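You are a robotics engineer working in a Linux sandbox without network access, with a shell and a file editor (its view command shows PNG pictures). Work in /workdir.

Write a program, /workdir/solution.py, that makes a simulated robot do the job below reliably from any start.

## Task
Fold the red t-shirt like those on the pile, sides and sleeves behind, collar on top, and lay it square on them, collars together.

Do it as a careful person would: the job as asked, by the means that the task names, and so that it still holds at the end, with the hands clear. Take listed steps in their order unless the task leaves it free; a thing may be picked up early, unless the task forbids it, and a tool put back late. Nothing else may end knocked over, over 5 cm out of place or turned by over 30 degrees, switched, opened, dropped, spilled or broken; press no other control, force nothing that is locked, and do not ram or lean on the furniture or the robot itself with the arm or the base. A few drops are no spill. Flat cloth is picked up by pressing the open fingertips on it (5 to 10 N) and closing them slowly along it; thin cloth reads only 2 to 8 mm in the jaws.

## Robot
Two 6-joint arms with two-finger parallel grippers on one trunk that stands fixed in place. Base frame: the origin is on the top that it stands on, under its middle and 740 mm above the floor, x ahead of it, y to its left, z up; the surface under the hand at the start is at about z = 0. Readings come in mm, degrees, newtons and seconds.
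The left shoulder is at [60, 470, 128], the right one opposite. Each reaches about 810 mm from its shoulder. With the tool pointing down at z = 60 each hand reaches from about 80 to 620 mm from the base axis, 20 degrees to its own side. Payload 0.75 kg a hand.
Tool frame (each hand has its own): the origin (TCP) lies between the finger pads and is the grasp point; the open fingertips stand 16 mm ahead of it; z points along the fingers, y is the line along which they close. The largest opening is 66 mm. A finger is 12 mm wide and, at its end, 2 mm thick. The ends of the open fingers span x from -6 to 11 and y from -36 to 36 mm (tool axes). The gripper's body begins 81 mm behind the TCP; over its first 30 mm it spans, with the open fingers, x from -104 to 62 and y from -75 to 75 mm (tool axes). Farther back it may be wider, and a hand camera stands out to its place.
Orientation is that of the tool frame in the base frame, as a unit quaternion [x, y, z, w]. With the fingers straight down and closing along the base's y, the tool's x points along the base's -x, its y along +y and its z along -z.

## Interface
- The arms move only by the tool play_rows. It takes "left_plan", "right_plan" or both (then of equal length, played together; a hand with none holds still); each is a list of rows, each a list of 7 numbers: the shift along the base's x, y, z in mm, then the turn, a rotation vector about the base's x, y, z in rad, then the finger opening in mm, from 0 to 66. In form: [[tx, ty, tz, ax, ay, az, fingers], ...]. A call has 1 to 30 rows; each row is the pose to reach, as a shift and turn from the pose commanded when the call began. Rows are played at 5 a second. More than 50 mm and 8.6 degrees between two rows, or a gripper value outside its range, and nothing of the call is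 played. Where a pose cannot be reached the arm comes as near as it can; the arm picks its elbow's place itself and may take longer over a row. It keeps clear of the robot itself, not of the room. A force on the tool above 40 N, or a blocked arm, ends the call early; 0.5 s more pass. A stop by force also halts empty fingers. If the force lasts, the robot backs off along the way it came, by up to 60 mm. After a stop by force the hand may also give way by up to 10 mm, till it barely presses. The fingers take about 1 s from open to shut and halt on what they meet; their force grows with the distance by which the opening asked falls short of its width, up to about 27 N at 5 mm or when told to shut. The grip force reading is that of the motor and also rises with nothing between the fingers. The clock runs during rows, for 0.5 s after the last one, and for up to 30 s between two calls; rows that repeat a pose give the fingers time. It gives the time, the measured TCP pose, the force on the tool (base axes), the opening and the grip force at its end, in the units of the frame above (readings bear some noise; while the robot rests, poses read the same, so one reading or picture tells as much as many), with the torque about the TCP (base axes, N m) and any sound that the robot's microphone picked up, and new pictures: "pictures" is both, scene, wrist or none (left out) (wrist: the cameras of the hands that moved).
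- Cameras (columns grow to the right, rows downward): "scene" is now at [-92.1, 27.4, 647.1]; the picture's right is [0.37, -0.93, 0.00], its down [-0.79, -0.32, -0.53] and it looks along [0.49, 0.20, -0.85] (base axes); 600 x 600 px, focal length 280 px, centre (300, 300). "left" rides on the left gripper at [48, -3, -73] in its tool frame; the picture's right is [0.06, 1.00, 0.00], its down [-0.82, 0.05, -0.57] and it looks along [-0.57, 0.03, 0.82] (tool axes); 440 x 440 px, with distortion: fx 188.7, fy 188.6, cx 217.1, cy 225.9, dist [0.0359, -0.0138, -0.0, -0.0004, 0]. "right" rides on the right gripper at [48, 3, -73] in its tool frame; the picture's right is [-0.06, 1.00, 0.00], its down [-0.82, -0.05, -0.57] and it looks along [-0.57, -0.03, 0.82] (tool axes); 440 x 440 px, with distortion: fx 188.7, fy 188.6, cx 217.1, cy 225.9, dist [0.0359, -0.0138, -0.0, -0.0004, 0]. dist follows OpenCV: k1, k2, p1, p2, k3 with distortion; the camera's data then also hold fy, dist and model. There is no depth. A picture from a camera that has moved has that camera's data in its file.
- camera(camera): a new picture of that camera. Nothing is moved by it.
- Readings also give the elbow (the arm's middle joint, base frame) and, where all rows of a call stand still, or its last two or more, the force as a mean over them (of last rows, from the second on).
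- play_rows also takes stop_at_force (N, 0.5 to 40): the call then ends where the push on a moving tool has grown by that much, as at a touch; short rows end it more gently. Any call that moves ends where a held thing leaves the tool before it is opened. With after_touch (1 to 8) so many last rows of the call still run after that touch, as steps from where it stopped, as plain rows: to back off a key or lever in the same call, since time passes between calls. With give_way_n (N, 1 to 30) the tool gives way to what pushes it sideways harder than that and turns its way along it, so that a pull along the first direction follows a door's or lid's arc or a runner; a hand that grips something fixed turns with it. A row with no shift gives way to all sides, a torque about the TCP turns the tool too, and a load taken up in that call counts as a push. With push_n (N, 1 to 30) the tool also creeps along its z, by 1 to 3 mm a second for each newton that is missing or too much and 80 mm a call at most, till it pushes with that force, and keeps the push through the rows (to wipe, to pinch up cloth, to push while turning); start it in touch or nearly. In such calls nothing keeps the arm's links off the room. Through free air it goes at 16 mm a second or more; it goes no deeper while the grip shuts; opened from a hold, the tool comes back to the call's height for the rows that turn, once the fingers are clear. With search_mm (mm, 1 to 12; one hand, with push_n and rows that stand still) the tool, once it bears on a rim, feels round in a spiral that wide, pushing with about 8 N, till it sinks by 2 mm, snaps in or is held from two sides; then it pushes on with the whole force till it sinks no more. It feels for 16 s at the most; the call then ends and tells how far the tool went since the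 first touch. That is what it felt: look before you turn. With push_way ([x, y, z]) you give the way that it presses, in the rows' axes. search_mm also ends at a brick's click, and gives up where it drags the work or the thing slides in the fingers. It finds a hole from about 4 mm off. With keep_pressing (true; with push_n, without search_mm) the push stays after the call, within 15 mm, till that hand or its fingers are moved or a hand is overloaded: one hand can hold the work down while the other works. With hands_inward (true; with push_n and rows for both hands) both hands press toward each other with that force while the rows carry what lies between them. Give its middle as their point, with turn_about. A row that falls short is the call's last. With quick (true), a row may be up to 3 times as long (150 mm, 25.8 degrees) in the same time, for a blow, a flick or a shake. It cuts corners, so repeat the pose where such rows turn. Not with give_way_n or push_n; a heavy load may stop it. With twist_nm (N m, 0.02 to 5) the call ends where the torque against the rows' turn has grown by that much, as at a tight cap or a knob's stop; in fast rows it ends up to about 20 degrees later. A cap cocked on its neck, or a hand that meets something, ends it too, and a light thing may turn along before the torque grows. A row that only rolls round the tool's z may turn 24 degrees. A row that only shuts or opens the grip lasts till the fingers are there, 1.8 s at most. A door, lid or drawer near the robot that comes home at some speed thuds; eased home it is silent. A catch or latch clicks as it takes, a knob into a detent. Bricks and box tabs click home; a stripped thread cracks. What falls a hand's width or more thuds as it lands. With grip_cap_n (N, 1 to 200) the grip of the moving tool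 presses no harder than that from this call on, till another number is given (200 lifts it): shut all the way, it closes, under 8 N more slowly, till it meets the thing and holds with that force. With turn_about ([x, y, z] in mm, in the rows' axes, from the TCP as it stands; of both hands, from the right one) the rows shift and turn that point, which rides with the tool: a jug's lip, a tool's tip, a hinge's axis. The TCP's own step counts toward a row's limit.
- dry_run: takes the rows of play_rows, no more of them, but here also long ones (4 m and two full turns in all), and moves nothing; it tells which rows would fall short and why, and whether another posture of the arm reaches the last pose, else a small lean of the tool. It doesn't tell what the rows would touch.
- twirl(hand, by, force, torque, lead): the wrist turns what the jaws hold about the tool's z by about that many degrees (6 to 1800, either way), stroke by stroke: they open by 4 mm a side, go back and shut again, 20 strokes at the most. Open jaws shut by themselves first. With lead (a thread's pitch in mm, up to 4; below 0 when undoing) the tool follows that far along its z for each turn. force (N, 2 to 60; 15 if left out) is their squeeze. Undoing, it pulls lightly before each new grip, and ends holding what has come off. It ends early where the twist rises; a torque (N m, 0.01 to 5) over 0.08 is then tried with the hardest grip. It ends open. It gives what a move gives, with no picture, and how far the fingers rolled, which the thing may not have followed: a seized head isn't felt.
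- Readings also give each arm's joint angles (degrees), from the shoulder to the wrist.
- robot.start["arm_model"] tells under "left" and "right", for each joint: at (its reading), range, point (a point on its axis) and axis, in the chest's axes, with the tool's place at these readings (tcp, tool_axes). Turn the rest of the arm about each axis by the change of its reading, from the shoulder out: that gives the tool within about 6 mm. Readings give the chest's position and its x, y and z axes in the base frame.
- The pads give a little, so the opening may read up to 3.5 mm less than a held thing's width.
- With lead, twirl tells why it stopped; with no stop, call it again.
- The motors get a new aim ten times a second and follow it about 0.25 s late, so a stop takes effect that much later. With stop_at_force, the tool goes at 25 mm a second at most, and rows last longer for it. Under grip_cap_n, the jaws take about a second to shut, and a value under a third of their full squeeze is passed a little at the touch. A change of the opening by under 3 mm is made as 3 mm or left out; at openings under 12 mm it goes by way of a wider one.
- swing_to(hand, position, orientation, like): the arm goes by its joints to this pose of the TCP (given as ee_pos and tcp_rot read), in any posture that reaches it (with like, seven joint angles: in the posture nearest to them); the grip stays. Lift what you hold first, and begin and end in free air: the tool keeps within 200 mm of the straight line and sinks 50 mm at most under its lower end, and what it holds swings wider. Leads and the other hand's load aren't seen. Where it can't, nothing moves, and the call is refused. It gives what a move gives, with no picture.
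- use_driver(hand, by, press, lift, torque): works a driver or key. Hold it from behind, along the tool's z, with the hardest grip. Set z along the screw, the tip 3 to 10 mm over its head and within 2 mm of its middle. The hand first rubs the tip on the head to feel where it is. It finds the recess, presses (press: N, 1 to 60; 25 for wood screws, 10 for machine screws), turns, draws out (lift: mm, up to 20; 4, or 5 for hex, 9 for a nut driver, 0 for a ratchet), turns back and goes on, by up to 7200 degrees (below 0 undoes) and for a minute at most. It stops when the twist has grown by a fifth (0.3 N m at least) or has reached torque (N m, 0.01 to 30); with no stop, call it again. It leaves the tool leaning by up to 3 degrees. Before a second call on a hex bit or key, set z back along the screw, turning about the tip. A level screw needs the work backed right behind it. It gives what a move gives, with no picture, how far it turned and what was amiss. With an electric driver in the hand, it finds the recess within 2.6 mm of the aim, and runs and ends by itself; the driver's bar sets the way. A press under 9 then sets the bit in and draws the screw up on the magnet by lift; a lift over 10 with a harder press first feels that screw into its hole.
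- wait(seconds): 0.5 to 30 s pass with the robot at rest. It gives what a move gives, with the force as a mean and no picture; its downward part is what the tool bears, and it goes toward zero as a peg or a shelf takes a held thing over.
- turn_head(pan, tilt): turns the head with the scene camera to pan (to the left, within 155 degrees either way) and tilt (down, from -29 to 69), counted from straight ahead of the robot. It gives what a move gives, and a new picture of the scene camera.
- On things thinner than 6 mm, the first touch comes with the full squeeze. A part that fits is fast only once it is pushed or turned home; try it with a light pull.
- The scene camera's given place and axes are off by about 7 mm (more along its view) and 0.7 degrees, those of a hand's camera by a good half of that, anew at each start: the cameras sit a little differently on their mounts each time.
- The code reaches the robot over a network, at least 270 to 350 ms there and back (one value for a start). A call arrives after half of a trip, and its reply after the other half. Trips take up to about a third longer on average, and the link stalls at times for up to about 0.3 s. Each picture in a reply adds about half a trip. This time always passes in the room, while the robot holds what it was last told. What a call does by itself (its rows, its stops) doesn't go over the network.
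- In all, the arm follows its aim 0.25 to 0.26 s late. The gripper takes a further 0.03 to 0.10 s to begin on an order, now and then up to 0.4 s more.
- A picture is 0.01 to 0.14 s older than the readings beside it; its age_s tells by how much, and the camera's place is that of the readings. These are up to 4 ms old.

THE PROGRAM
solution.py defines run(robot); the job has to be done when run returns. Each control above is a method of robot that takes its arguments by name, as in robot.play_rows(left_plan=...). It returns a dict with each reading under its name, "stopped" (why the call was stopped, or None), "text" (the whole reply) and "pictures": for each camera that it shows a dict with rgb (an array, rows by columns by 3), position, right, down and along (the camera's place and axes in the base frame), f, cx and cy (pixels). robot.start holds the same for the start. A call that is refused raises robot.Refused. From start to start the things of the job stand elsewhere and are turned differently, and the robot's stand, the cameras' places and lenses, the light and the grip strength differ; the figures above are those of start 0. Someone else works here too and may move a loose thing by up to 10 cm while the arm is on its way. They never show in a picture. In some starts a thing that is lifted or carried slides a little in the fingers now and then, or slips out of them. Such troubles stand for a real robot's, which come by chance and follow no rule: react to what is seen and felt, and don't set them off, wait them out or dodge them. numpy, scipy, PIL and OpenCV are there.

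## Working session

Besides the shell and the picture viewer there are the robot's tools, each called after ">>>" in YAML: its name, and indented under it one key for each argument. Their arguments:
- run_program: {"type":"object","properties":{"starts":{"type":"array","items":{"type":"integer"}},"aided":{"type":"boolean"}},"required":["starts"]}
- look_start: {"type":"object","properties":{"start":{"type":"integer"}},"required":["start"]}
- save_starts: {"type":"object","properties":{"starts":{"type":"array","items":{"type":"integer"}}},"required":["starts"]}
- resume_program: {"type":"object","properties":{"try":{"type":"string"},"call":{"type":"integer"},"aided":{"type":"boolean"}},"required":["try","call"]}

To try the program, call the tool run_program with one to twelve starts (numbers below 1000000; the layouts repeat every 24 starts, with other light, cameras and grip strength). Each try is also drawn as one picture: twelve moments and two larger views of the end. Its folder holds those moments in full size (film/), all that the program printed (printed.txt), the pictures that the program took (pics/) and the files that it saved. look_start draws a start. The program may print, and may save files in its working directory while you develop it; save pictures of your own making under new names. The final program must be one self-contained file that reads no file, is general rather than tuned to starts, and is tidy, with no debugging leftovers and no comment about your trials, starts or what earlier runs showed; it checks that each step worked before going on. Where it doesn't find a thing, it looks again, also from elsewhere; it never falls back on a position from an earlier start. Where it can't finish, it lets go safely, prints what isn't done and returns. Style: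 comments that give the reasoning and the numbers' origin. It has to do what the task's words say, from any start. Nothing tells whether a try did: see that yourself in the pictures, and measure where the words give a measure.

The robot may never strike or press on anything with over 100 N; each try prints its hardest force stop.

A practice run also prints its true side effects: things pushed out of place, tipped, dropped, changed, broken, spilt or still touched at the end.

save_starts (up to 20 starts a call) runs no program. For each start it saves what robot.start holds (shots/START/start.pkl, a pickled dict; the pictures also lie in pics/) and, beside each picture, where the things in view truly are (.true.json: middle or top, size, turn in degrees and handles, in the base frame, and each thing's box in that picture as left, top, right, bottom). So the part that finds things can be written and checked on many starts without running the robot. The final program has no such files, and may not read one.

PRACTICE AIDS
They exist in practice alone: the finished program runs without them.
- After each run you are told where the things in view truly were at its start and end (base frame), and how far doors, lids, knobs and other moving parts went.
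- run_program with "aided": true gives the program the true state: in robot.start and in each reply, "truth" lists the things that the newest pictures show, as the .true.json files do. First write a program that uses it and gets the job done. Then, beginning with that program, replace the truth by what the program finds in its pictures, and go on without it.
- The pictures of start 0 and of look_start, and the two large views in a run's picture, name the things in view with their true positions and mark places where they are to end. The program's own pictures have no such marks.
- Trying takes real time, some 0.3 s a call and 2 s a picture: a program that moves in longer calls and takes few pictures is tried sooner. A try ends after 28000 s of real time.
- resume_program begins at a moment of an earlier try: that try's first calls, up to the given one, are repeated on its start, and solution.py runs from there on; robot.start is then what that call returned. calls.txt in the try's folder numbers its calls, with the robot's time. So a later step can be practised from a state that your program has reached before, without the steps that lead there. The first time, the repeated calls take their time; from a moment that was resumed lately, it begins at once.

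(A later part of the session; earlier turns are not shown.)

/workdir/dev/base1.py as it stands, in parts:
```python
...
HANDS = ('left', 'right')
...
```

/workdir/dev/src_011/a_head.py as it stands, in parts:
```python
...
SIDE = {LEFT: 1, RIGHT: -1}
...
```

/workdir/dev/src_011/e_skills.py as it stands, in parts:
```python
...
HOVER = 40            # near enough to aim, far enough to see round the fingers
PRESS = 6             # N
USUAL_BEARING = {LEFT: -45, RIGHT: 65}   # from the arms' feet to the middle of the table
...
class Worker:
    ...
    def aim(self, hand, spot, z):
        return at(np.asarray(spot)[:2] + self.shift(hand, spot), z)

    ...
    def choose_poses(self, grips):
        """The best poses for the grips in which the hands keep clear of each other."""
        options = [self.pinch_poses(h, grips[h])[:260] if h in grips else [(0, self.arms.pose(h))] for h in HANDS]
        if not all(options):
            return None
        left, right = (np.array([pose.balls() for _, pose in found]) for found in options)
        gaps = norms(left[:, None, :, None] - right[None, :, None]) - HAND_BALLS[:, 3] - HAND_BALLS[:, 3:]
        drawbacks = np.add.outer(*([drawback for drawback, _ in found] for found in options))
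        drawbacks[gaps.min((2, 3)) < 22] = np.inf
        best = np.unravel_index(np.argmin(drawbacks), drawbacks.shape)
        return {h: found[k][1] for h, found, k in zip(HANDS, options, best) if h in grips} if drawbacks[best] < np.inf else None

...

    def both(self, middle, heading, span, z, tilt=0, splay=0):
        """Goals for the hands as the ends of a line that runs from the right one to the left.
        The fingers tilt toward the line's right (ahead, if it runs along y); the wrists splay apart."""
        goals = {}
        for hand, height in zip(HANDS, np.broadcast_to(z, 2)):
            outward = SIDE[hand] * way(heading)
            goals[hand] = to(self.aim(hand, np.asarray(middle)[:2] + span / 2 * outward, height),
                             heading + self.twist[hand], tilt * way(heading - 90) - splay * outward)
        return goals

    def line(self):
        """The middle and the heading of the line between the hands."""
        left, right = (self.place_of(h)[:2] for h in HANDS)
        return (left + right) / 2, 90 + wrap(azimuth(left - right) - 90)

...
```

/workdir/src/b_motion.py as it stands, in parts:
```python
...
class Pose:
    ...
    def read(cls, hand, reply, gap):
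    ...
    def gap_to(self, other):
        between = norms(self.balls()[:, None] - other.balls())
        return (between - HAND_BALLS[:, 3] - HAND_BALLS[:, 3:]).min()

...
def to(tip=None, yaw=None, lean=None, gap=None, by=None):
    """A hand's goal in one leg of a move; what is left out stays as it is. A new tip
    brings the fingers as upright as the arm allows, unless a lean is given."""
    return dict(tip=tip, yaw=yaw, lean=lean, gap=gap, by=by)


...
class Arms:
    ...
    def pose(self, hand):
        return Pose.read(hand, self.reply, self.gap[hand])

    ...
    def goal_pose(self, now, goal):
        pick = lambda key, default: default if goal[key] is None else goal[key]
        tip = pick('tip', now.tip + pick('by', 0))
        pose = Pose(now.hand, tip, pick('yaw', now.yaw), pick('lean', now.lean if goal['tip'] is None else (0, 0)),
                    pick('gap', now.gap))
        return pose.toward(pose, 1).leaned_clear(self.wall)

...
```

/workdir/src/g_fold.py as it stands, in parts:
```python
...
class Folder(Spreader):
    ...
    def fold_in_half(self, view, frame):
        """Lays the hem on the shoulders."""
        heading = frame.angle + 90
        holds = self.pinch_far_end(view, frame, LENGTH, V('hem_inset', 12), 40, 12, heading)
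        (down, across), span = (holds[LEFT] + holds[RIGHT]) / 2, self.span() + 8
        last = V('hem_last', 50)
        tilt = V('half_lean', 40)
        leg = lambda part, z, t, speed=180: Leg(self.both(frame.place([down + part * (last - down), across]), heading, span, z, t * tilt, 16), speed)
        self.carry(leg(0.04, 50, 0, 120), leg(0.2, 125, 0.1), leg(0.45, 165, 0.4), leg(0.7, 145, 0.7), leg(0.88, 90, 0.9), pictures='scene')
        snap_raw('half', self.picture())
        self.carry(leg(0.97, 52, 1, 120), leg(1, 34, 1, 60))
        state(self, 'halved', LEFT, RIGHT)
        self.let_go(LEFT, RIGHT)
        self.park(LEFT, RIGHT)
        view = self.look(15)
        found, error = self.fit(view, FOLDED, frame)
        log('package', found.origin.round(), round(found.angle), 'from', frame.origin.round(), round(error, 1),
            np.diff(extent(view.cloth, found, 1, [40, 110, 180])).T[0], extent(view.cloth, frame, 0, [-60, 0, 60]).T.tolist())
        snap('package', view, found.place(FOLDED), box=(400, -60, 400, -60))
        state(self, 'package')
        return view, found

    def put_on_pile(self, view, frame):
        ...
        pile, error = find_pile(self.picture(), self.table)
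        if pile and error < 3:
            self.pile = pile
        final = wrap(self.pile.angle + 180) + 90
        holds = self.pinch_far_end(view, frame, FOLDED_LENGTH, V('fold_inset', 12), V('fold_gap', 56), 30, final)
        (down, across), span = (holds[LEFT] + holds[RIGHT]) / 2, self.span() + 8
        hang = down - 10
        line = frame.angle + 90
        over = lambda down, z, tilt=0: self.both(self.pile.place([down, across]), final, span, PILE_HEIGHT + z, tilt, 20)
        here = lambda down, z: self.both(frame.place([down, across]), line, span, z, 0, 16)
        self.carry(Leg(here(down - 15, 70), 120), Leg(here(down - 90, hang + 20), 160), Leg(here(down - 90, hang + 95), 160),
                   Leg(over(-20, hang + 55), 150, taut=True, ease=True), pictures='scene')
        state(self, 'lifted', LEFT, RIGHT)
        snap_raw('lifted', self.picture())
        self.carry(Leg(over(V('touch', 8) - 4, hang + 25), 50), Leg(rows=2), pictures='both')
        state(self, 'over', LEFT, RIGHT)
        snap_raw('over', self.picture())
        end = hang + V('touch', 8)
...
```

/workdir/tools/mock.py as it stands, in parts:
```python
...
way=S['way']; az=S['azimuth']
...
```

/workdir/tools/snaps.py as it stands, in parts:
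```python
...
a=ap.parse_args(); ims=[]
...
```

```bash
cd /workdir && python3 - <<'E'
p='src/e_skills.py'; s=open(p).read()
old=s[s.index("    def both(self"):s.index("    def line(self)")]
new='''    def both(self, middle, heading, span, z, tilt=0):
        """Goals for the hands as the ends of a line that runs from the right one to the left.
        The fingers tilt toward the line's right (ahead, if it runs along y); the wrists splay
        apart as far as it takes to keep the hands off each other."""
        for splay in range(0, 44, 4):
            goals = {}
            for hand, height in zip(HANDS, np.broadcast_to(z, 2)):
                outward = SIDE[hand] * way(heading)
                goals[hand] = to(self.aim(hand, np.asarray(middle)[:2] + span / 2 * outward, height),
                                 heading + self.twist[hand], tilt * way(heading - 90) - splay * outward)
            left, right = (self.arms.goal_pose(self.arms.pose(h), goals[h]) for h in HANDS)
            if left.gap_to(right) > HANDS_APART:
                break
        return goals

'''
s=s.replace(old,new).replace("gaps.min((2, 3)) < 22","gaps.min((2, 3)) < HANDS_APART").replace("PRESS = 6 ","HANDS_APART = 22\nPRESS = 6 ")
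open(p,'w').write(s)
p='src/g_fold.py'; s=open(p).read()
s=s.replace("t * tilt, 16)","t * tilt)").replace("PILE_HEIGHT + z, tilt, 20)","PILE_HEIGHT + z, tilt)").replace("line, span, z, 0, 16)","line, span, z)")
open(p,'w').write(s)
E
tools/build.sh && for a in "520 0 -216 -18" "620 26 -241 3" "620 70 -214 2" "620 104 -200 21" "670 255 -141 -9"; do echo "== $a"; timeout 250 python3 tools/mock.py $a 2>&1 | grep -E '!!|no poses|SETBACK|Error|^end' | cut -c1-170 | head -18; done
```

```text
built
== 520 0 -216 -18
end 140.69999999999996 140.7 #54 end real 5
 98.8 #37    !! hands (13, 2, {'left': [434.0, 69.0, 32.0]})
108.7 #41    !! left joints [ -91.  -28.  151.   36.   35. -172.] (-1, 0, {'left': [121.0, 218.0, 91.0], 'right': [75.0, 77.0, 105.0]})
108.7 #41    !! left joints [ -93.  -26.  152.   34.   35. -172.] (-1, 1, {'left': [111.0, 222.0, 78.0], 'right': [66.0, 82.0, 93.0]})
108.7 #41    !! left joints [ -94.  -24.  152.   32.   34. -172.] (-1, 2, {'left': [102.0, 226.0, 66.0], 'right': [57.0, 86.0, 80.0]})
108.7 #41    !! left joints [ -94.  -23.  153.   30.   32. -172.] (-1, 3, {'left': [97.0, 228.0, 57.0], 'right': [47.0, 90.0, 68.0]})
== 620 26 -241 3
end 141.89999999999998 141.9 #54 end real 5
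== 620 70 -214 2
end 141.29999999999998 141.3 #54 end real 5
== 620 104 -200 21
end 143.1 143.1 #54 end real 5
== 670 255 -141 -9
end 143.59999999999997 143.6 #55 end real 5
112.2 #42    !! left joints [ -76.  -18.  150.   24.   19. -172.] (-1, 3, {'left': [153.0, 199.0, 57.0], 'right': [120.0, 54.0, 67.0]})
112.2 #42    !! left wrist near straight (np.float64(9.02068309876749), 4, {'left': [148.0, 202.0, 47.0], 'right': [117.0, 55.0, 59.0]})
112.2 #42    !! left joints [ -75.  -18.  155.   25.    9. -173.] (-1, 4, {'left': [148.0, 202.0, 47.0], 'right': [117.0, 55.0, 59.0]})
114.1 #43    !! left wrist near straight (np.float64(9.02068309876749), 0, {'left': [148.0, 202.0, 47.0], 'right': [114.0, 55.0, 50.0]})
114.1 #43    !! left joints [ -75.  -18.  155.   25.    9. -173.] (-1, 0, {'left': [148.0, 202.0, 47.0], 'right': [114.0, 55.0, 50.0]})
```

>>> run_program:
  starts: [0,1,3,4,6,7,8,9,10,13,16,17]
  aided: true

```text
start 0: the program ran to its end; ended at 148 s after 42 calls; force stops 0; side effects: child tee is still touched; picture: runs/012_start0/film.png
truly, at the start (base frame, mm): red t-shirt middle [222.0, 184.0, 32.0], its own corners (two of the hem, then the upper outer ends) [[177.0, 192.0, 2.0], [220.0, 171.0, 1.0], [262.0, 101.0, 1.0], [225.0, 293.0, 4.0]], the middle of its top edge [276.0, 205.0, 2.0], 21% lying open; softener bottle middle [600.0, -510.0, 125.0], turned -98.0 degrees; laundry soap middle [610.0, -400.0, 18.0], turned -78.0 degrees; folded blue t-shirt middle [255.0, -141.0, 31.0], turned -99.0 degrees; folded green t-shirt middle [252.0, -154.0, 10.0], turned -101.0 degrees
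truly, at the end (base frame, mm): red t-shirt middle [283.0, 141.0, 20.0], its own corners (two of the hem, then the upper outer ends) [[221.0, -99.0, 57.0], [333.0, 63.0, 2.0], [212.0, 364.0, 49.0], [508.0, 72.0, 9.0]], the middle of its top edge [363.0, 287.0, 2.0], 62% lying open; folded blue t-shirt middle [255.0, -141.0, 31.0], turned -99.0 degrees; folded green t-shirt middle [252.0, -154.0, 10.0], turned -101.0 degrees; plastic bowl middle [540.0, 650.0, 48.0], turned -90.0 degrees
no spread the shirt lies the wrong way up

start 1: the program ran to its end; ended at 139 s after 39 calls; force stops 0; side effects: child tee is still touched; picture: runs/012_start1/film.png
truly, at the start (base frame, mm): red t-shirt middle [90.0, 149.0, 32.0], its own corners (two of the hem, then the upper outer ends) [[44.0, 151.0, 2.0], [90.0, 135.0, 1.0], [141.0, 72.0, 1.0], [78.0, 257.0, 4.0]], the middle of its top edge [140.0, 176.0, 2.0], 21% lying open; softener bottle middle [550.0, -560.0, 125.0], turned -98.0 degrees; laundry soap middle [560.0, -450.0, 18.0], turned -78.0 degrees; plastic bowl middle [490.0, 600.0, 48.0], turned -90.0 degrees; folded blue t-shirt middle [118.0, -197.0, 31.0], turned -79.0 degrees; folded green t-shirt middle [120.0, -199.0, 10.0], turned -82.0 degrees
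truly, at the end (base frame, mm): red t-shirt middle [396.0, 122.0, 13.0], its own corners (two of the hem, then the upper outer ends) [[373.0, 155.0, 16.0], [480.0, 310.0, 76.0], [196.0, 199.0, 3.0], [435.0, -77.0, 11.0]], the middle of its top edge [290.0, -18.0, 2.0], 60% lying open; plastic bowl middle [490.0, 600.0, 48.0], turned -90.0 degrees; folded blue t-shirt middle [118.0, -197.0, 31.0], turned -79.0 degrees; folded green t-shirt middle [120.0, -199.0, 10.0], turned -82.0 degrees
no spread the fingers shut on nothing

start 3: the program ran to its end; ended at 182 s after 54 calls; force stops 0; side effects: none; picture: runs/012_start3/film.png
truly, at the start (base frame, mm): red t-shirt middle [169.0, 197.0, 32.0], its own corners (two of the hem, then the upper outer ends) [[124.0, 209.0, 2.0], [165.0, 183.0, 1.0], [200.0, 110.0, 1.0], [182.0, 305.0, 4.0]], the middle of its top edge [224.0, 212.0, 2.0], 21% lying open; softener bottle middle [600.0, -510.0, 125.0], turned -98.0 degrees; laundry soap middle [610.0, -400.0, 18.0], turned -78.0 degrees; plastic bowl middle [540.0, 650.0, 48.0], turned -90.0 degrees; folded blue t-shirt middle [182.0, -163.0, 31.0], turned -92.0 degrees; folded green t-shirt middle [180.0, -174.0, 10.0], turned -95.0 degrees
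truly, at the end (base frame, mm): red t-shirt middle [158.0, -161.0, 56.0], its own corners (two of the hem, then the upper outer ends) [[238.0, -90.0, 46.0], [236.0, -224.0, 45.0], [200.0, -115.0, 67.0], [191.0, -218.0, 53.0]], the middle of its top edge [283.0, -151.0, 43.0], 29% lying open; folded blue t-shirt middle [182.0, -163.0, 31.0], turned -92.0 degrees; folded green t-shirt middle [180.0, -174.0, 10.0], turned -95.0 degrees; plastic bowl middle [540.0, 650.0, 48.0], turned -90.0 degrees; softener bottle middle [600.0, -510.0, 125.0], turned -98.0 degrees; laundry soap middle [610.0, -400.0, 18.0], turned -78.0 degrees
end 181.7 181.7 #54 end real 2534 [[238, -90, 46], [236, -224, 45], [2

start 4: the program ran to its end; ended at 144 s after 41 calls; force stops 0; side effects: none; picture: runs/012_start4/film.png
truly, at the start (base frame, mm): red t-shirt middle [93.0, 211.0, 32.0], its own corners (two of the hem, then the upper outer ends) [[48.0, 223.0, 2.0], [89.0, 197.0, 1.0], [125.0, 125.0, 1.0], [105.0, 319.0, 4.0]], the middle of its top edge [148.0, 227.0, 2.0], 21% lying open; softener bottle middle [500.0, -510.0, 125.0], turned -98.0 degrees; laundry soap middle [510.0, -400.0, 18.0], turned -78.0 degrees; folded blue t-shirt middle [79.0, -213.0, 31.0], turned -97.0 degrees
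truly, at the end (base frame, mm): red t-shirt middle [281.0, -2.0, 8.0], its own corners (two of the hem, then the upper outer ends) [[506.0, 40.0, 18.0], [494.0, -33.0, 10.0], [170.0, 45.0, 13.0], [197.0, -50.0, 30.0]], the middle of its top edge [80.0, 16.0, 2.0], 52% lying open; plastic bowl middle [440.0, 650.0, 48.0], turned -90.0 degrees; softener bottle middle [500.0, -510.0, 125.0], turned -98.0 degrees; folded blue t-shirt middle [66.0, -230.0, 31.0], turned -96.0 degrees; folded green t-shirt middle [69.0, -236.0, 10.0], turned -99.0 degrees; laundry soap middle [510.0, -400.0, 18.0], turned -78.0 degrees
end 143.5 143.5 #41 SETBACK the hands cannot reach the cloth

start 6: the program ran to its end; ended at 182 s after 54 calls; force stops 0; side effects: none; picture: runs/012_start6/film.png
truly, at the start (base frame, mm): red t-shirt middle [129.0, 221.0, 32.0], its own corners (two of the hem, then the upper outer ends) [[85.0, 237.0, 2.0], [124.0, 208.0, 1.0], [154.0, 133.0, 1.0], [149.0, 328.0, 4.0]], the middle of its top edge [185.0, 233.0, 2.0], 21% lying open; softener bottle middle [550.0, -510.0, 125.0], turned -98.0 degrees; laundry soap middle [560.0, -400.0, 18.0], turned -78.0 degrees; folded blue t-shirt middle [215.0, -131.0, 31.0], turned -76.0 degrees; plastic bowl middle [490.0, 650.0, 48.0], turned -90.0 degrees; folded green t-shirt middle [217.0, -133.0, 10.0], turned -78.0 degrees
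truly, at the end (base frame, mm): red t-shirt middle [177.0, -145.0, 54.0], its own corners (two of the hem, then the upper outer ends) [[246.0, -52.0, 50.0], [275.0, -231.0, 27.0], [220.0, -81.0, 57.0], [203.0, -208.0, 50.0]], the middle of its top edge [281.0, -86.0, 43.0], 28% lying open; plastic bowl middle [490.0, 650.0, 48.0], turned -90.0 degrees; folded blue t-shirt middle [213.0, -133.0, 31.0], turned -68.0 degrees; folded green t-shirt middle [214.0, -136.0, 10.0], turned -75.0 degrees; softener bottle middle [550.0, -510.0, 125.0], turned -98.0 degrees; laundry soap middle [560.0, -400.0, 18.0], turned -78.0 degrees
end 181.7 181.7 #54 end real 2446 [[246, -52, 50], [275, -231, 27], [2

start 7: the program ran to its end; ended at 179 s after 54 calls; force stops 0; side effects: none; picture: runs/012_start7/film.png
truly, at the start (base frame, mm): red t-shirt middle [105.0, 160.0, 32.0], its own corners (two of the hem, then the upper outer ends) [[58.0, 159.0, 2.0], [105.0, 145.0, 1.0], [158.0, 85.0, 1.0], [87.0, 267.0, 4.0]], the middle of its top edge [153.0, 189.0, 2.0], 21% lying open; softener bottle middle [550.0, -560.0, 125.0], turned -98.0 degrees; laundry soap middle [560.0, -450.0, 18.0], turned -78.0 degrees; plastic bowl middle [490.0, 600.0, 48.0], turned -90.0 degrees
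truly, at the end (base frame, mm): red t-shirt middle [-11.0, -246.0, 59.0], its own corners (two of the hem, then the upper outer ends) [[60.0, -176.0, 45.0], [101.0, -296.0, 43.0], [16.0, -193.0, 67.0], [5.0, -275.0, 51.0]], the middle of its top edge [92.0, -210.0, 43.0], 25% lying open; plastic bowl middle [490.0, 600.0, 48.0], turned -90.0 degrees; folded blue t-shirt middle [28.0, -253.0, 31.0], turned -88.0 degrees; folded green t-shirt middle [27.0, -260.0, 10.0], turned -90.0 degrees; softener bottle middle [550.0, -560.0, 125.0], turned -98.0 degrees; laundry soap middle [560.0, -450.0, 18.0], turned -78.0 degrees
end 178.3 178.3 #54 end real 2460 [[60, -176, 45], [101, -296, 43], [1

start 8: the program ran to its end; ended at 175 s after 54 calls; force stops 0; side effects: none; picture: runs/012_start8/film.png
truly, at the start (base frame, mm): red t-shirt middle [74.0, 167.0, 32.0], its own corners (two of the hem, then the upper outer ends) [[28.0, 173.0, 2.0], [72.0, 153.0, 1.0], [117.0, 86.0, 1.0], [71.0, 276.0, 4.0]], the middle of its top edge [126.0, 190.0, 2.0], 21% lying open; softener bottle middle [550.0, -460.0, 125.0], turned -98.0 degrees; laundry soap middle [560.0, -350.0, 18.0], turned -78.0 degrees; plastic bowl middle [490.0, 700.0, 48.0], turned -90.0 degrees; folded blue t-shirt middle [134.0, -191.0, 31.0], turned -71.0 degrees; folded green t-shirt middle [137.0, -197.0, 10.0], turned -73.0 degrees
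truly, at the end (base frame, mm): red t-shirt middle [102.0, -205.0, 56.0], its own corners (two of the hem, then the upper outer ends) [[178.0, -129.0, 50.0], [203.0, -226.0, 45.0], [139.0, -151.0, 64.0], [116.0, -241.0, 50.0]], the middle of its top edge [202.0, -143.0, 43.0], 26% lying open; folded blue t-shirt middle [134.0, -191.0, 31.0], turned -71.0 degrees; folded green t-shirt middle [137.0, -197.0, 10.0], turned -73.0 degrees; plastic bowl middle [490.0, 700.0, 48.0], turned -90.0 degrees; softener bottle middle [550.0, -460.0, 125.0], turned -98.0 degrees; laundry soap middle [560.0, -350.0, 18.0], turned -78.0 degrees
end 174.4 174.4 #54 end real 2451 [[178, -129, 50], [203, -226, 45], [

start 9: the program ran to its end; ended at 91 s after 27 calls; force stops 0; side effects: none; picture: runs/012_start9/film.png
truly, at the start (base frame, mm): red t-shirt middle [22.0, 209.0, 32.0], its own corners (two of the hem, then the upper outer ends) [[-20.0, 227.0, 2.0], [17.0, 196.0, 1.0], [41.0, 119.0, 1.0], [50.0, 314.0, 4.0]], the middle of its top edge [79.0, 216.0, 2.0], 21% lying open; softener bottle middle [500.0, -510.0, 125.0], turned -98.0 degrees; laundry soap middle [510.0, -400.0, 18.0], turned -78.0 degrees; plastic bowl middle [440.0, 650.0, 48.0], turned -90.0 degrees
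truly, at the end (base frame, mm): red t-shirt middle [285.0, 157.0, 7.0], its own corners (two of the hem, then the upper outer ends) [[453.0, -9.0, 2.0], [266.0, -81.0, 5.0], [257.0, 246.0, 15.0], [447.0, 287.0, 4.0]], the middle of its top edge [199.0, 317.0, 2.0], 76% lying open; plastic bowl middle [440.0, 650.0, 48.0], turned -90.0 degrees; softener bottle middle [500.0, -510.0, 125.0], turned -98.0 degrees; folded blue t-shirt middle [75.0, -203.0, 31.0], turned -88.0 degrees; laundry soap middle [510.0, -400.0, 18.0], turned -78.0 degrees; folded green t-shirt middle [75.0, -204.0, 10.0], turned -95.0 degrees
no spread the first side did not fold

start 10: the program ran to its end; ended at 176 s after 54 calls; force stops 0; side effects: none; picture: runs/012_start10/film.png
truly, at the start (base frame, mm): red t-shirt middle [144.0, 50.0, 32.0], its own corners (two of the hem, then the upper outer ends) [[98.0, 50.0, 2.0], [144.0, 36.0, 1.0], [198.0, -26.0, 1.0], [128.0, 157.0, 4.0]], the middle of its top edge [194.0, 79.0, 2.0], 21% lying open; softener bottle middle [550.0, -560.0, 125.0], turned -98.0 degrees; laundry soap middle [560.0, -450.0, 18.0], turned -78.0 degrees; folded blue t-shirt middle [70.0, -214.0, 31.0], turned -88.0 degrees
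truly, at the end (base frame, mm): red t-shirt middle [46.0, -226.0, 53.0], its own corners (two of the hem, then the upper outer ends) [[140.0, -136.0, 48.0], [114.0, -322.0, 9.0], [109.0, -205.0, 55.0], [61.0, -269.0, 47.0]], the middle of its top edge [159.0, -201.0, 43.0], 30% lying open; plastic bowl middle [490.0, 600.0, 48.0], turned -90.0 degrees; folded blue t-shirt middle [70.0, -214.0, 31.0], turned -88.0 degrees; folded green t-shirt middle [70.0, -222.0, 10.0], turned -91.0 degrees; softener bottle middle [550.0, -560.0, 125.0], turned -98.0 degrees; laundry soap middle [560.0, -450.0, 18.0], turned -78.0 degrees
end 175.3 175.3 #54 end real 2393 [[140, -136, 48], [114, -322, 9], [1

start 13: the program ran to its end; ended at 93 s after 27 calls; force stops 1, the hardest at 51 N; side effects: child tee is still touched; picture: runs/012_start13/film.png
truly, at the start (base frame, mm): red t-shirt middle [56.0, 166.0, 32.0], its own corners (two of the hem, then the upper outer ends) [[15.0, 187.0, 2.0], [50.0, 154.0, 1.0], [70.0, 75.0, 1.0], [90.0, 269.0, 4.0]], the middle of its top edge [113.0, 170.0, 2.0], 21% lying open; softener bottle middle [450.0, -560.0, 125.0], turned -98.0 degrees; laundry soap middle [460.0, -450.0, 18.0], turned -78.0 degrees; plastic bowl middle [390.0, 600.0, 48.0], turned -90.0 degrees
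truly, at the end (base frame, mm): red t-shirt middle [250.0, 118.0, 8.0], its own corners (two of the hem, then the upper outer ends) [[364.0, -87.0, 18.0], [254.0, -108.0, 16.0], [285.0, 227.0, 11.0], [240.0, 237.0, 16.0]], the middle of its top edge [207.0, 313.0, 2.0], 52% lying open; folded blue t-shirt middle [54.0, -205.0, 31.0], turned -109.0 degrees; folded green t-shirt middle [49.0, -211.0, 10.0], turned -111.0 degrees; laundry soap middle [460.0, -450.0, 18.0], turned -78.0 degrees; plastic bowl middle [390.0, 600.0, 48.0], turned -90.0 degrees
end 93.0  93.0 #27 SETBACK the hands were held up

start 16: the program ran to its end; ended at 188 s after 60 calls; force stops 0; side effects: none; picture: runs/012_start16/film.png
truly, at the start (base frame, mm): red t-shirt middle [15.0, 179.0, 32.0], its own corners (two of the hem, then the upper outer ends) [[-31.0, 172.0, 2.0], [17.0, 165.0, 1.0], [79.0, 113.0, 1.0], [-18.0, 283.0, 4.0]], the middle of its top edge [59.0, 216.0, 2.0], 21% lying open; softener bottle middle [500.0, -510.0, 125.0], turned -98.0 degrees; laundry soap middle [510.0, -400.0, 18.0], turned -78.0 degrees; folded blue t-shirt middle [107.0, -203.0, 31.0], turned -118.0 degrees; folded green t-shirt middle [100.0, -205.0, 10.0], turned -121.0 degrees
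truly, at the end (base frame, mm): red t-shirt middle [79.0, -197.0, 53.0], its own corners (two of the hem, then the upper outer ends) [[199.0, -139.0, 4.0], [128.0, -336.0, 44.0], [145.0, -199.0, 49.0], [93.0, -225.0, 46.0]], the middle of its top edge [179.0, -246.0, 43.0], 30% lying open; plastic bowl middle [440.0, 650.0, 48.0], turned -90.0 degrees; softener bottle middle [500.0, -510.0, 125.0], turned -98.0 degrees; folded blue t-shirt middle [98.0, -210.0, 31.0], turned -117.0 degrees; folded green t-shirt middle [93.0, -210.0, 10.0], turned -120.0 degrees; laundry soap middle [510.0, -400.0, 18.0], turned -78.0 degrees
end 188.0 188.0 #60 end real 2449 [[199, -139, 4], [128, -336, 44], [1

start 17: the program ran to its end; ended at 134 s after 36 calls; force stops 1, the hardest at 40 N; side effects: child tee is still touched; picture: runs/012_start17/film.png
truly, at the start (base frame, mm): red t-shirt middle [243.0, 183.0, 32.0], its own corners (two of the hem, then the upper outer ends) [[199.0, 169.0, 2.0], [248.0, 169.0, 1.0], [316.0, 126.0, 1.0], [197.0, 281.0, 4.0]], the middle of its top edge [282.0, 225.0, 2.0], 21% lying open; softener bottle middle [600.0, -510.0, 125.0], turned -98.0 degrees; laundry soap middle [610.0, -400.0, 18.0], turned -78.0 degrees; folded blue t-shirt middle [243.0, -93.0, 31.0], turned -113.0 degrees; folded green t-shirt middle [237.0, -95.0, 10.0], turned -115.0 degrees
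truly, at the end (base frame, mm): red t-shirt middle [292.0, 130.0, 24.0], its own corners (two of the hem, then the upper outer ends) [[217.0, -119.0, 64.0], [321.0, 69.0, 2.0], [176.0, 347.0, 55.0], [505.0, 43.0, 7.0]], the middle of its top edge [390.0, 272.0, 5.0], 63% lying open; folded blue t-shirt middle [243.0, -93.0, 31.0], turned -113.0 degrees; folded green t-shirt middle [237.0, -95.0, 10.0], turned -115.0 degrees
no spread the shirt lies the wrong way up
```

```bash
cd /workdir && cp -r src dev/src_012 && cat tools/snaps.py | head -30; python3 tools/snaps.py 12 one_side strip turned package '^final' -s 3,6,7,8,10,16 -c 5 -k 1.0; python3 -c "
import cv2; print(cv2.imread('/workdir/out/a.png').shape)"
```

```text
# usage: snaps.py run tag[,nth] ... : tiles the debug snapshots; one row per start unless -c is given
import argparse,re
exec(open('/workdir/tools/lib2.py').read())
ap=argparse.ArgumentParser(); ap.add_argument('run',type=int); ap.add_argument('tags',nargs='+'); ap.add_argument('-s',default=''); ap.add_argument('-c',type=int,default=0)
ap.add_argument('-k',type=float,default=1); ap.add_argument('-o',default='out/a.png'); ap.add_argument('-p',action='store_true')
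a=ap.parse_args(); ims=[]
for d in runs(a.run):
    if a.s and str(num(d)) not in a.s.split(','): continue
    for tag in a.tags:
        t,_,n=tag.partition(','); fs=sorted(f for f in glob.glob(d+'/snap_*.jpg') if re.fullmatch(t,os.path.basename(f)[9:-4]))
        if n: fs=fs[int(n):][:1]
        for f in fs: ims.append(label(cv2.imread(f)[:,:,::-1].copy(),f'{num(d)} {os.path.basename(f)[5:-4].lstrip("0")}',0.42))
        if not fs and a.p: ims.append(np.zeros((10,10,3),np.uint8))
tile(ims,a.c or 4,a.o,a.k)
(1992, 1860, 3)
```

View /workdir/runs/012_start3/film.png

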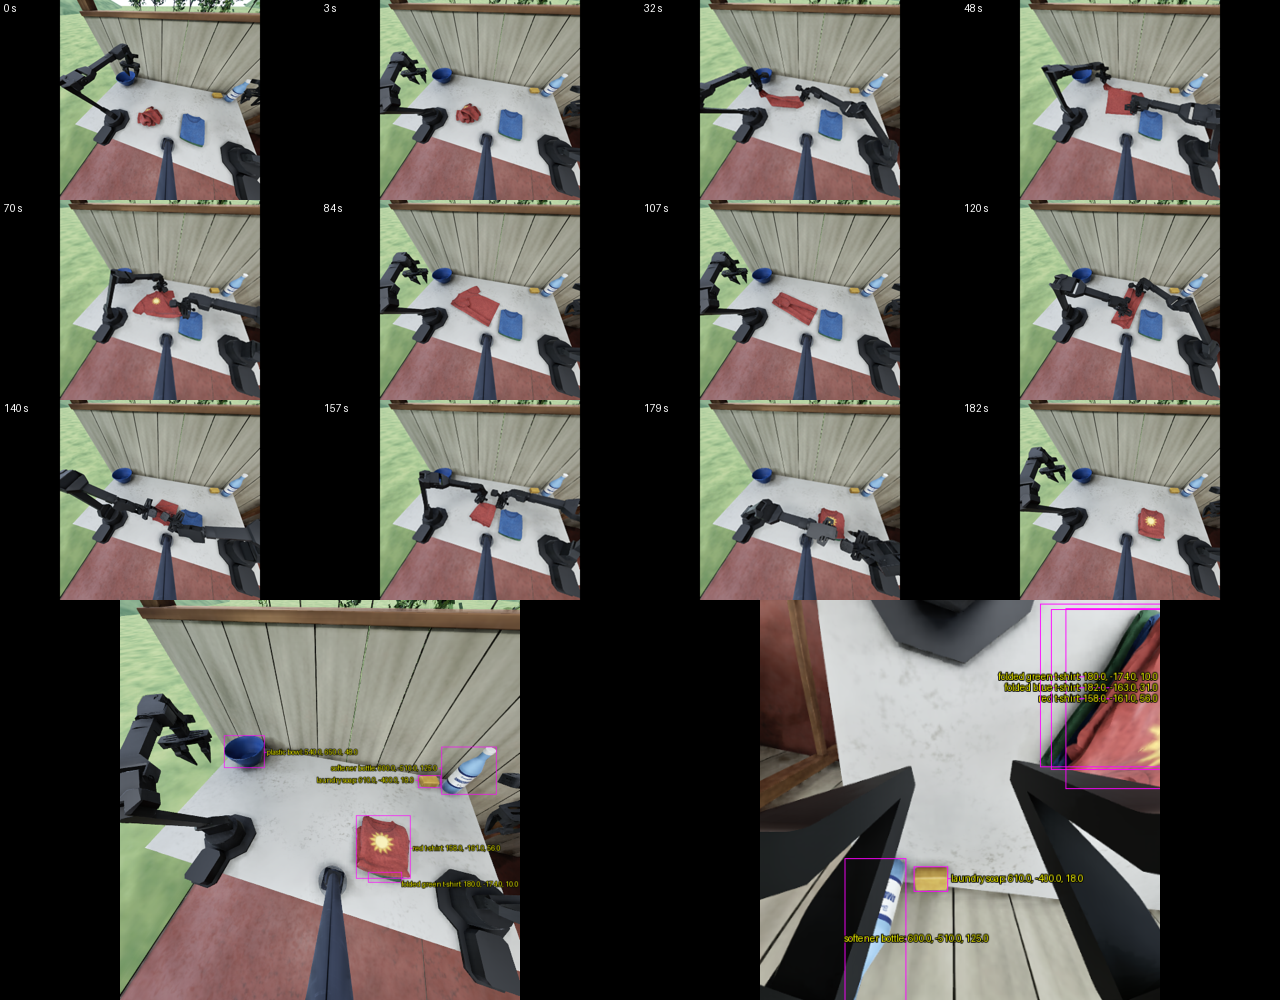

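```bash
cd /workdir && python3 tools/snaps.py 12 one_side strip turned -s 3,6,7,8,10,16,4,13,9 -c 6 -k 0.72 -p; python3 tools/snaps.py 12 package '^final' -s 3,6,7,8,10,16 -c 6 -k 1.1 -o out/b.png; for s in 3 6 7 8 10 16 4; do echo "== $s"; grep -E ' (one_side|sides|strip|turned|package|final) [^r]' runs/012_start$s/log.txt | cut -c10-200; done
```

```text
== 3
 one_side [325. 400.] -105 from [349. 390.] -108 2.7 [ 95.  97.  97. 100. 105.]
 sides [[-80.0, -85.0, -86.0, -90.0, -95.0], [85.0, 86.0, 86.0, 89.0, 92.0]] wanted [86, 83]
 strip [334. 392.] -107 from [325. 400.] -105 3.2 [165. 170. 172. 178. 186.] [428. 427. 433.]
 turned [96. 84.] -12 from [109.  82.] -12 4.6 [163. 166. 169. 176. 184.] [438. 431. 449.]
 package [111.  86.] -10 from [96. 84.] 5.6 [192. 191. 180.] [[19.0, 16.0, 7.0], [235.0, 232.0, 227.0]]
 final [[-88.0, -101.0, -92.0], [95.0, 96.0, 89.0]] [[3.0, 8.0, 7.0], [228.0, 225.0, 216.0]]
== 6
 one_side [356. 480.] -109 from [374. 454.] -112 2.6 [96. 96. 98. 97. 99.]
 sides [[-82.0, -81.0, -84.0, -86.0, -88.0], [81.0, 83.0, 88.0, 87.0, 93.0]] wanted [86, 84]
 strip [362. 467.] -111 from [356. 480.] -109 3.5 [162. 167. 171. 173. 183.] [428. 422. 431.]
 turned [ 61. 189.] -21 from [ 69. 192.] -20 4.7 [164. 163. 168. 170. 181.] [438. 424. 434.]
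 package [ 73. 167.] -17 from [ 61. 189.] 2.1 [175. 175. 174.] [[25.0, 26.0, 14.0], [236.0, 234.0, 229.0]]
 final [[-87.0, -97.0, -85.0], [88.0, 107.0, 97.0]] [[36.0, 25.0, 18.0], [234.0, 236.0, 232.0]]
== 7
 one_side [218. 352.] -85 from [270. 339.] -92 3.5 [71. 76. 80. 87. 96.]
 sides [[-58.0, -63.0, -68.0, -75.0, -80.0], [101.0, 102.0, 103.0, 109.0, 98.0]] wanted [101, 90]
 strip [254. 339.] -89 from [218. 352.] -85 5.1 [159. 165. 175. 183. 179.] [417. 403. 407.]
 turned [ 58. -13.] -1 from [ 74. -22.] 0 5.0 [157. 161. 169. 175. 181.] [434. 413. 419.]
 package [ 72. -26.] 4 from [ 58. -13.] 1.8 [182. 173. 173.] [[20.0, 26.0, 14.0], [233.0, 231.0, 222.0]]
 final [[-29.0, -103.0, -90.0], [77.0, 88.0, 91.0]] [[48.0, 24.0, 23.0], [235.0, 234.0, 218.0]]
== 8
 one_side [325. 401.] -107 from [349. 390.] -108 3.4 [98. 98. 97. 96. 98.]
 sides [[-85.0, -86.0, -88.0, -87.0, -88.0], [83.0, 85.0, 88.0, 90.0, 95.0]] wanted [84, 85]
 strip [322. 397.] -106 from [325. 401.] -107 3.5 [168. 170. 174. 175. 182.] [417. 416. 428.]
 turned [ 71. 122.] -15 from [ 77. 106.] -12 4.3 [168. 167. 173. 171. 179.] [428. 427. 448.]
 package [ 87. 116.] -15 from [ 71. 122.] 2.6 [173. 173. 177.] [[16.0, 25.0, 14.0], [233.0, 233.0, 237.0]]
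 final [[-84.0, -88.0, -86.0], [94.0, 99.0, 98.0]] [[33.0, 23.0, 16.0], [228.0, 235.0, 230.0]]
== 10
 one_side [240. 352.] -87 from [267. 346.] -88 3.1 [83. 85. 89. 91. 92.]
 sides [[-67.0, -71.0, -75.0, -78.0, -80.0], [105.0, 104.0, 106.0, 107.0, 107.0]] wanted [98, 90]
 strip [262. 345.] -89 from [240. 352.] -87 2.9 [171. 175. 179. 185. 187.] [417. 415. 427.]
 turned [71. 18.] -1 from [74. 10.] 0 3.5 [171. 169. 173. 179. 189.] [429. 423. 443.]
 package [92. 11.] 0 from [71. 18.] 4.6 [191. 189. 185.] [[26.0, 33.0, 16.0], [241.0, 238.0, 233.0]]
 final [[-90.0, -95.0, -90.0], [110.0, 116.0, 107.0]] [[12.0, 18.0, 10.0], [219.0, 225.0, 223.0]]
== 16
 one_side [189. 348.] -76 from [228. 344.] -80 2.4 [79. 82. 86. 87. 91.]
 sides [[-68.0, -72.0, -73.0, -75.0, -79.0], [108.0, 108.0, 103.0, 108.0, 106.0]] wanted [101, 93]
 strip [210. 344.] -77 from [189. 348.] -76 2.5 [174. 178. 178. 184. 184.] [423. 415. 417.]
 turned [ 61. 143.] -17 from [ 65. 141.] -16 2.9 [172. 173. 170. 179. 181.] [431. 419. 425.]
 package [ 72. 138.] -18 from [ 61. 143.] 3.1 [180. 178. 182.] [[12.0, 34.0, 26.0], [224.0, 227.0, 228.0]]
 final [[-90.0, -110.0, -98.0], [110.0, 100.0, 89.0]] [[12.0, 21.0, 12.0], [219.0, 223.0, 213.0]]
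== 4
 one_side [192. 332.] -79 from [204. 336.] -80 2.0 [ 97.  95.  96.  97. 100.]
 sides [[-81.0, -83.0, -84.0, -86.0, -89.0], [91.0, 91.0, 91.0, 94.0, 91.0]] wanted [86, 84]
 strip [201. 330.] -81 from [192. 332.] -79 2.4 [173. 173. 175. 179. 178.] [427. 423. 430.]
 turned [62.  7.] -1 from [66.  2.] 0 3.6 [171. 171. 171. 176. 177.] [427. 423. 437.]
```

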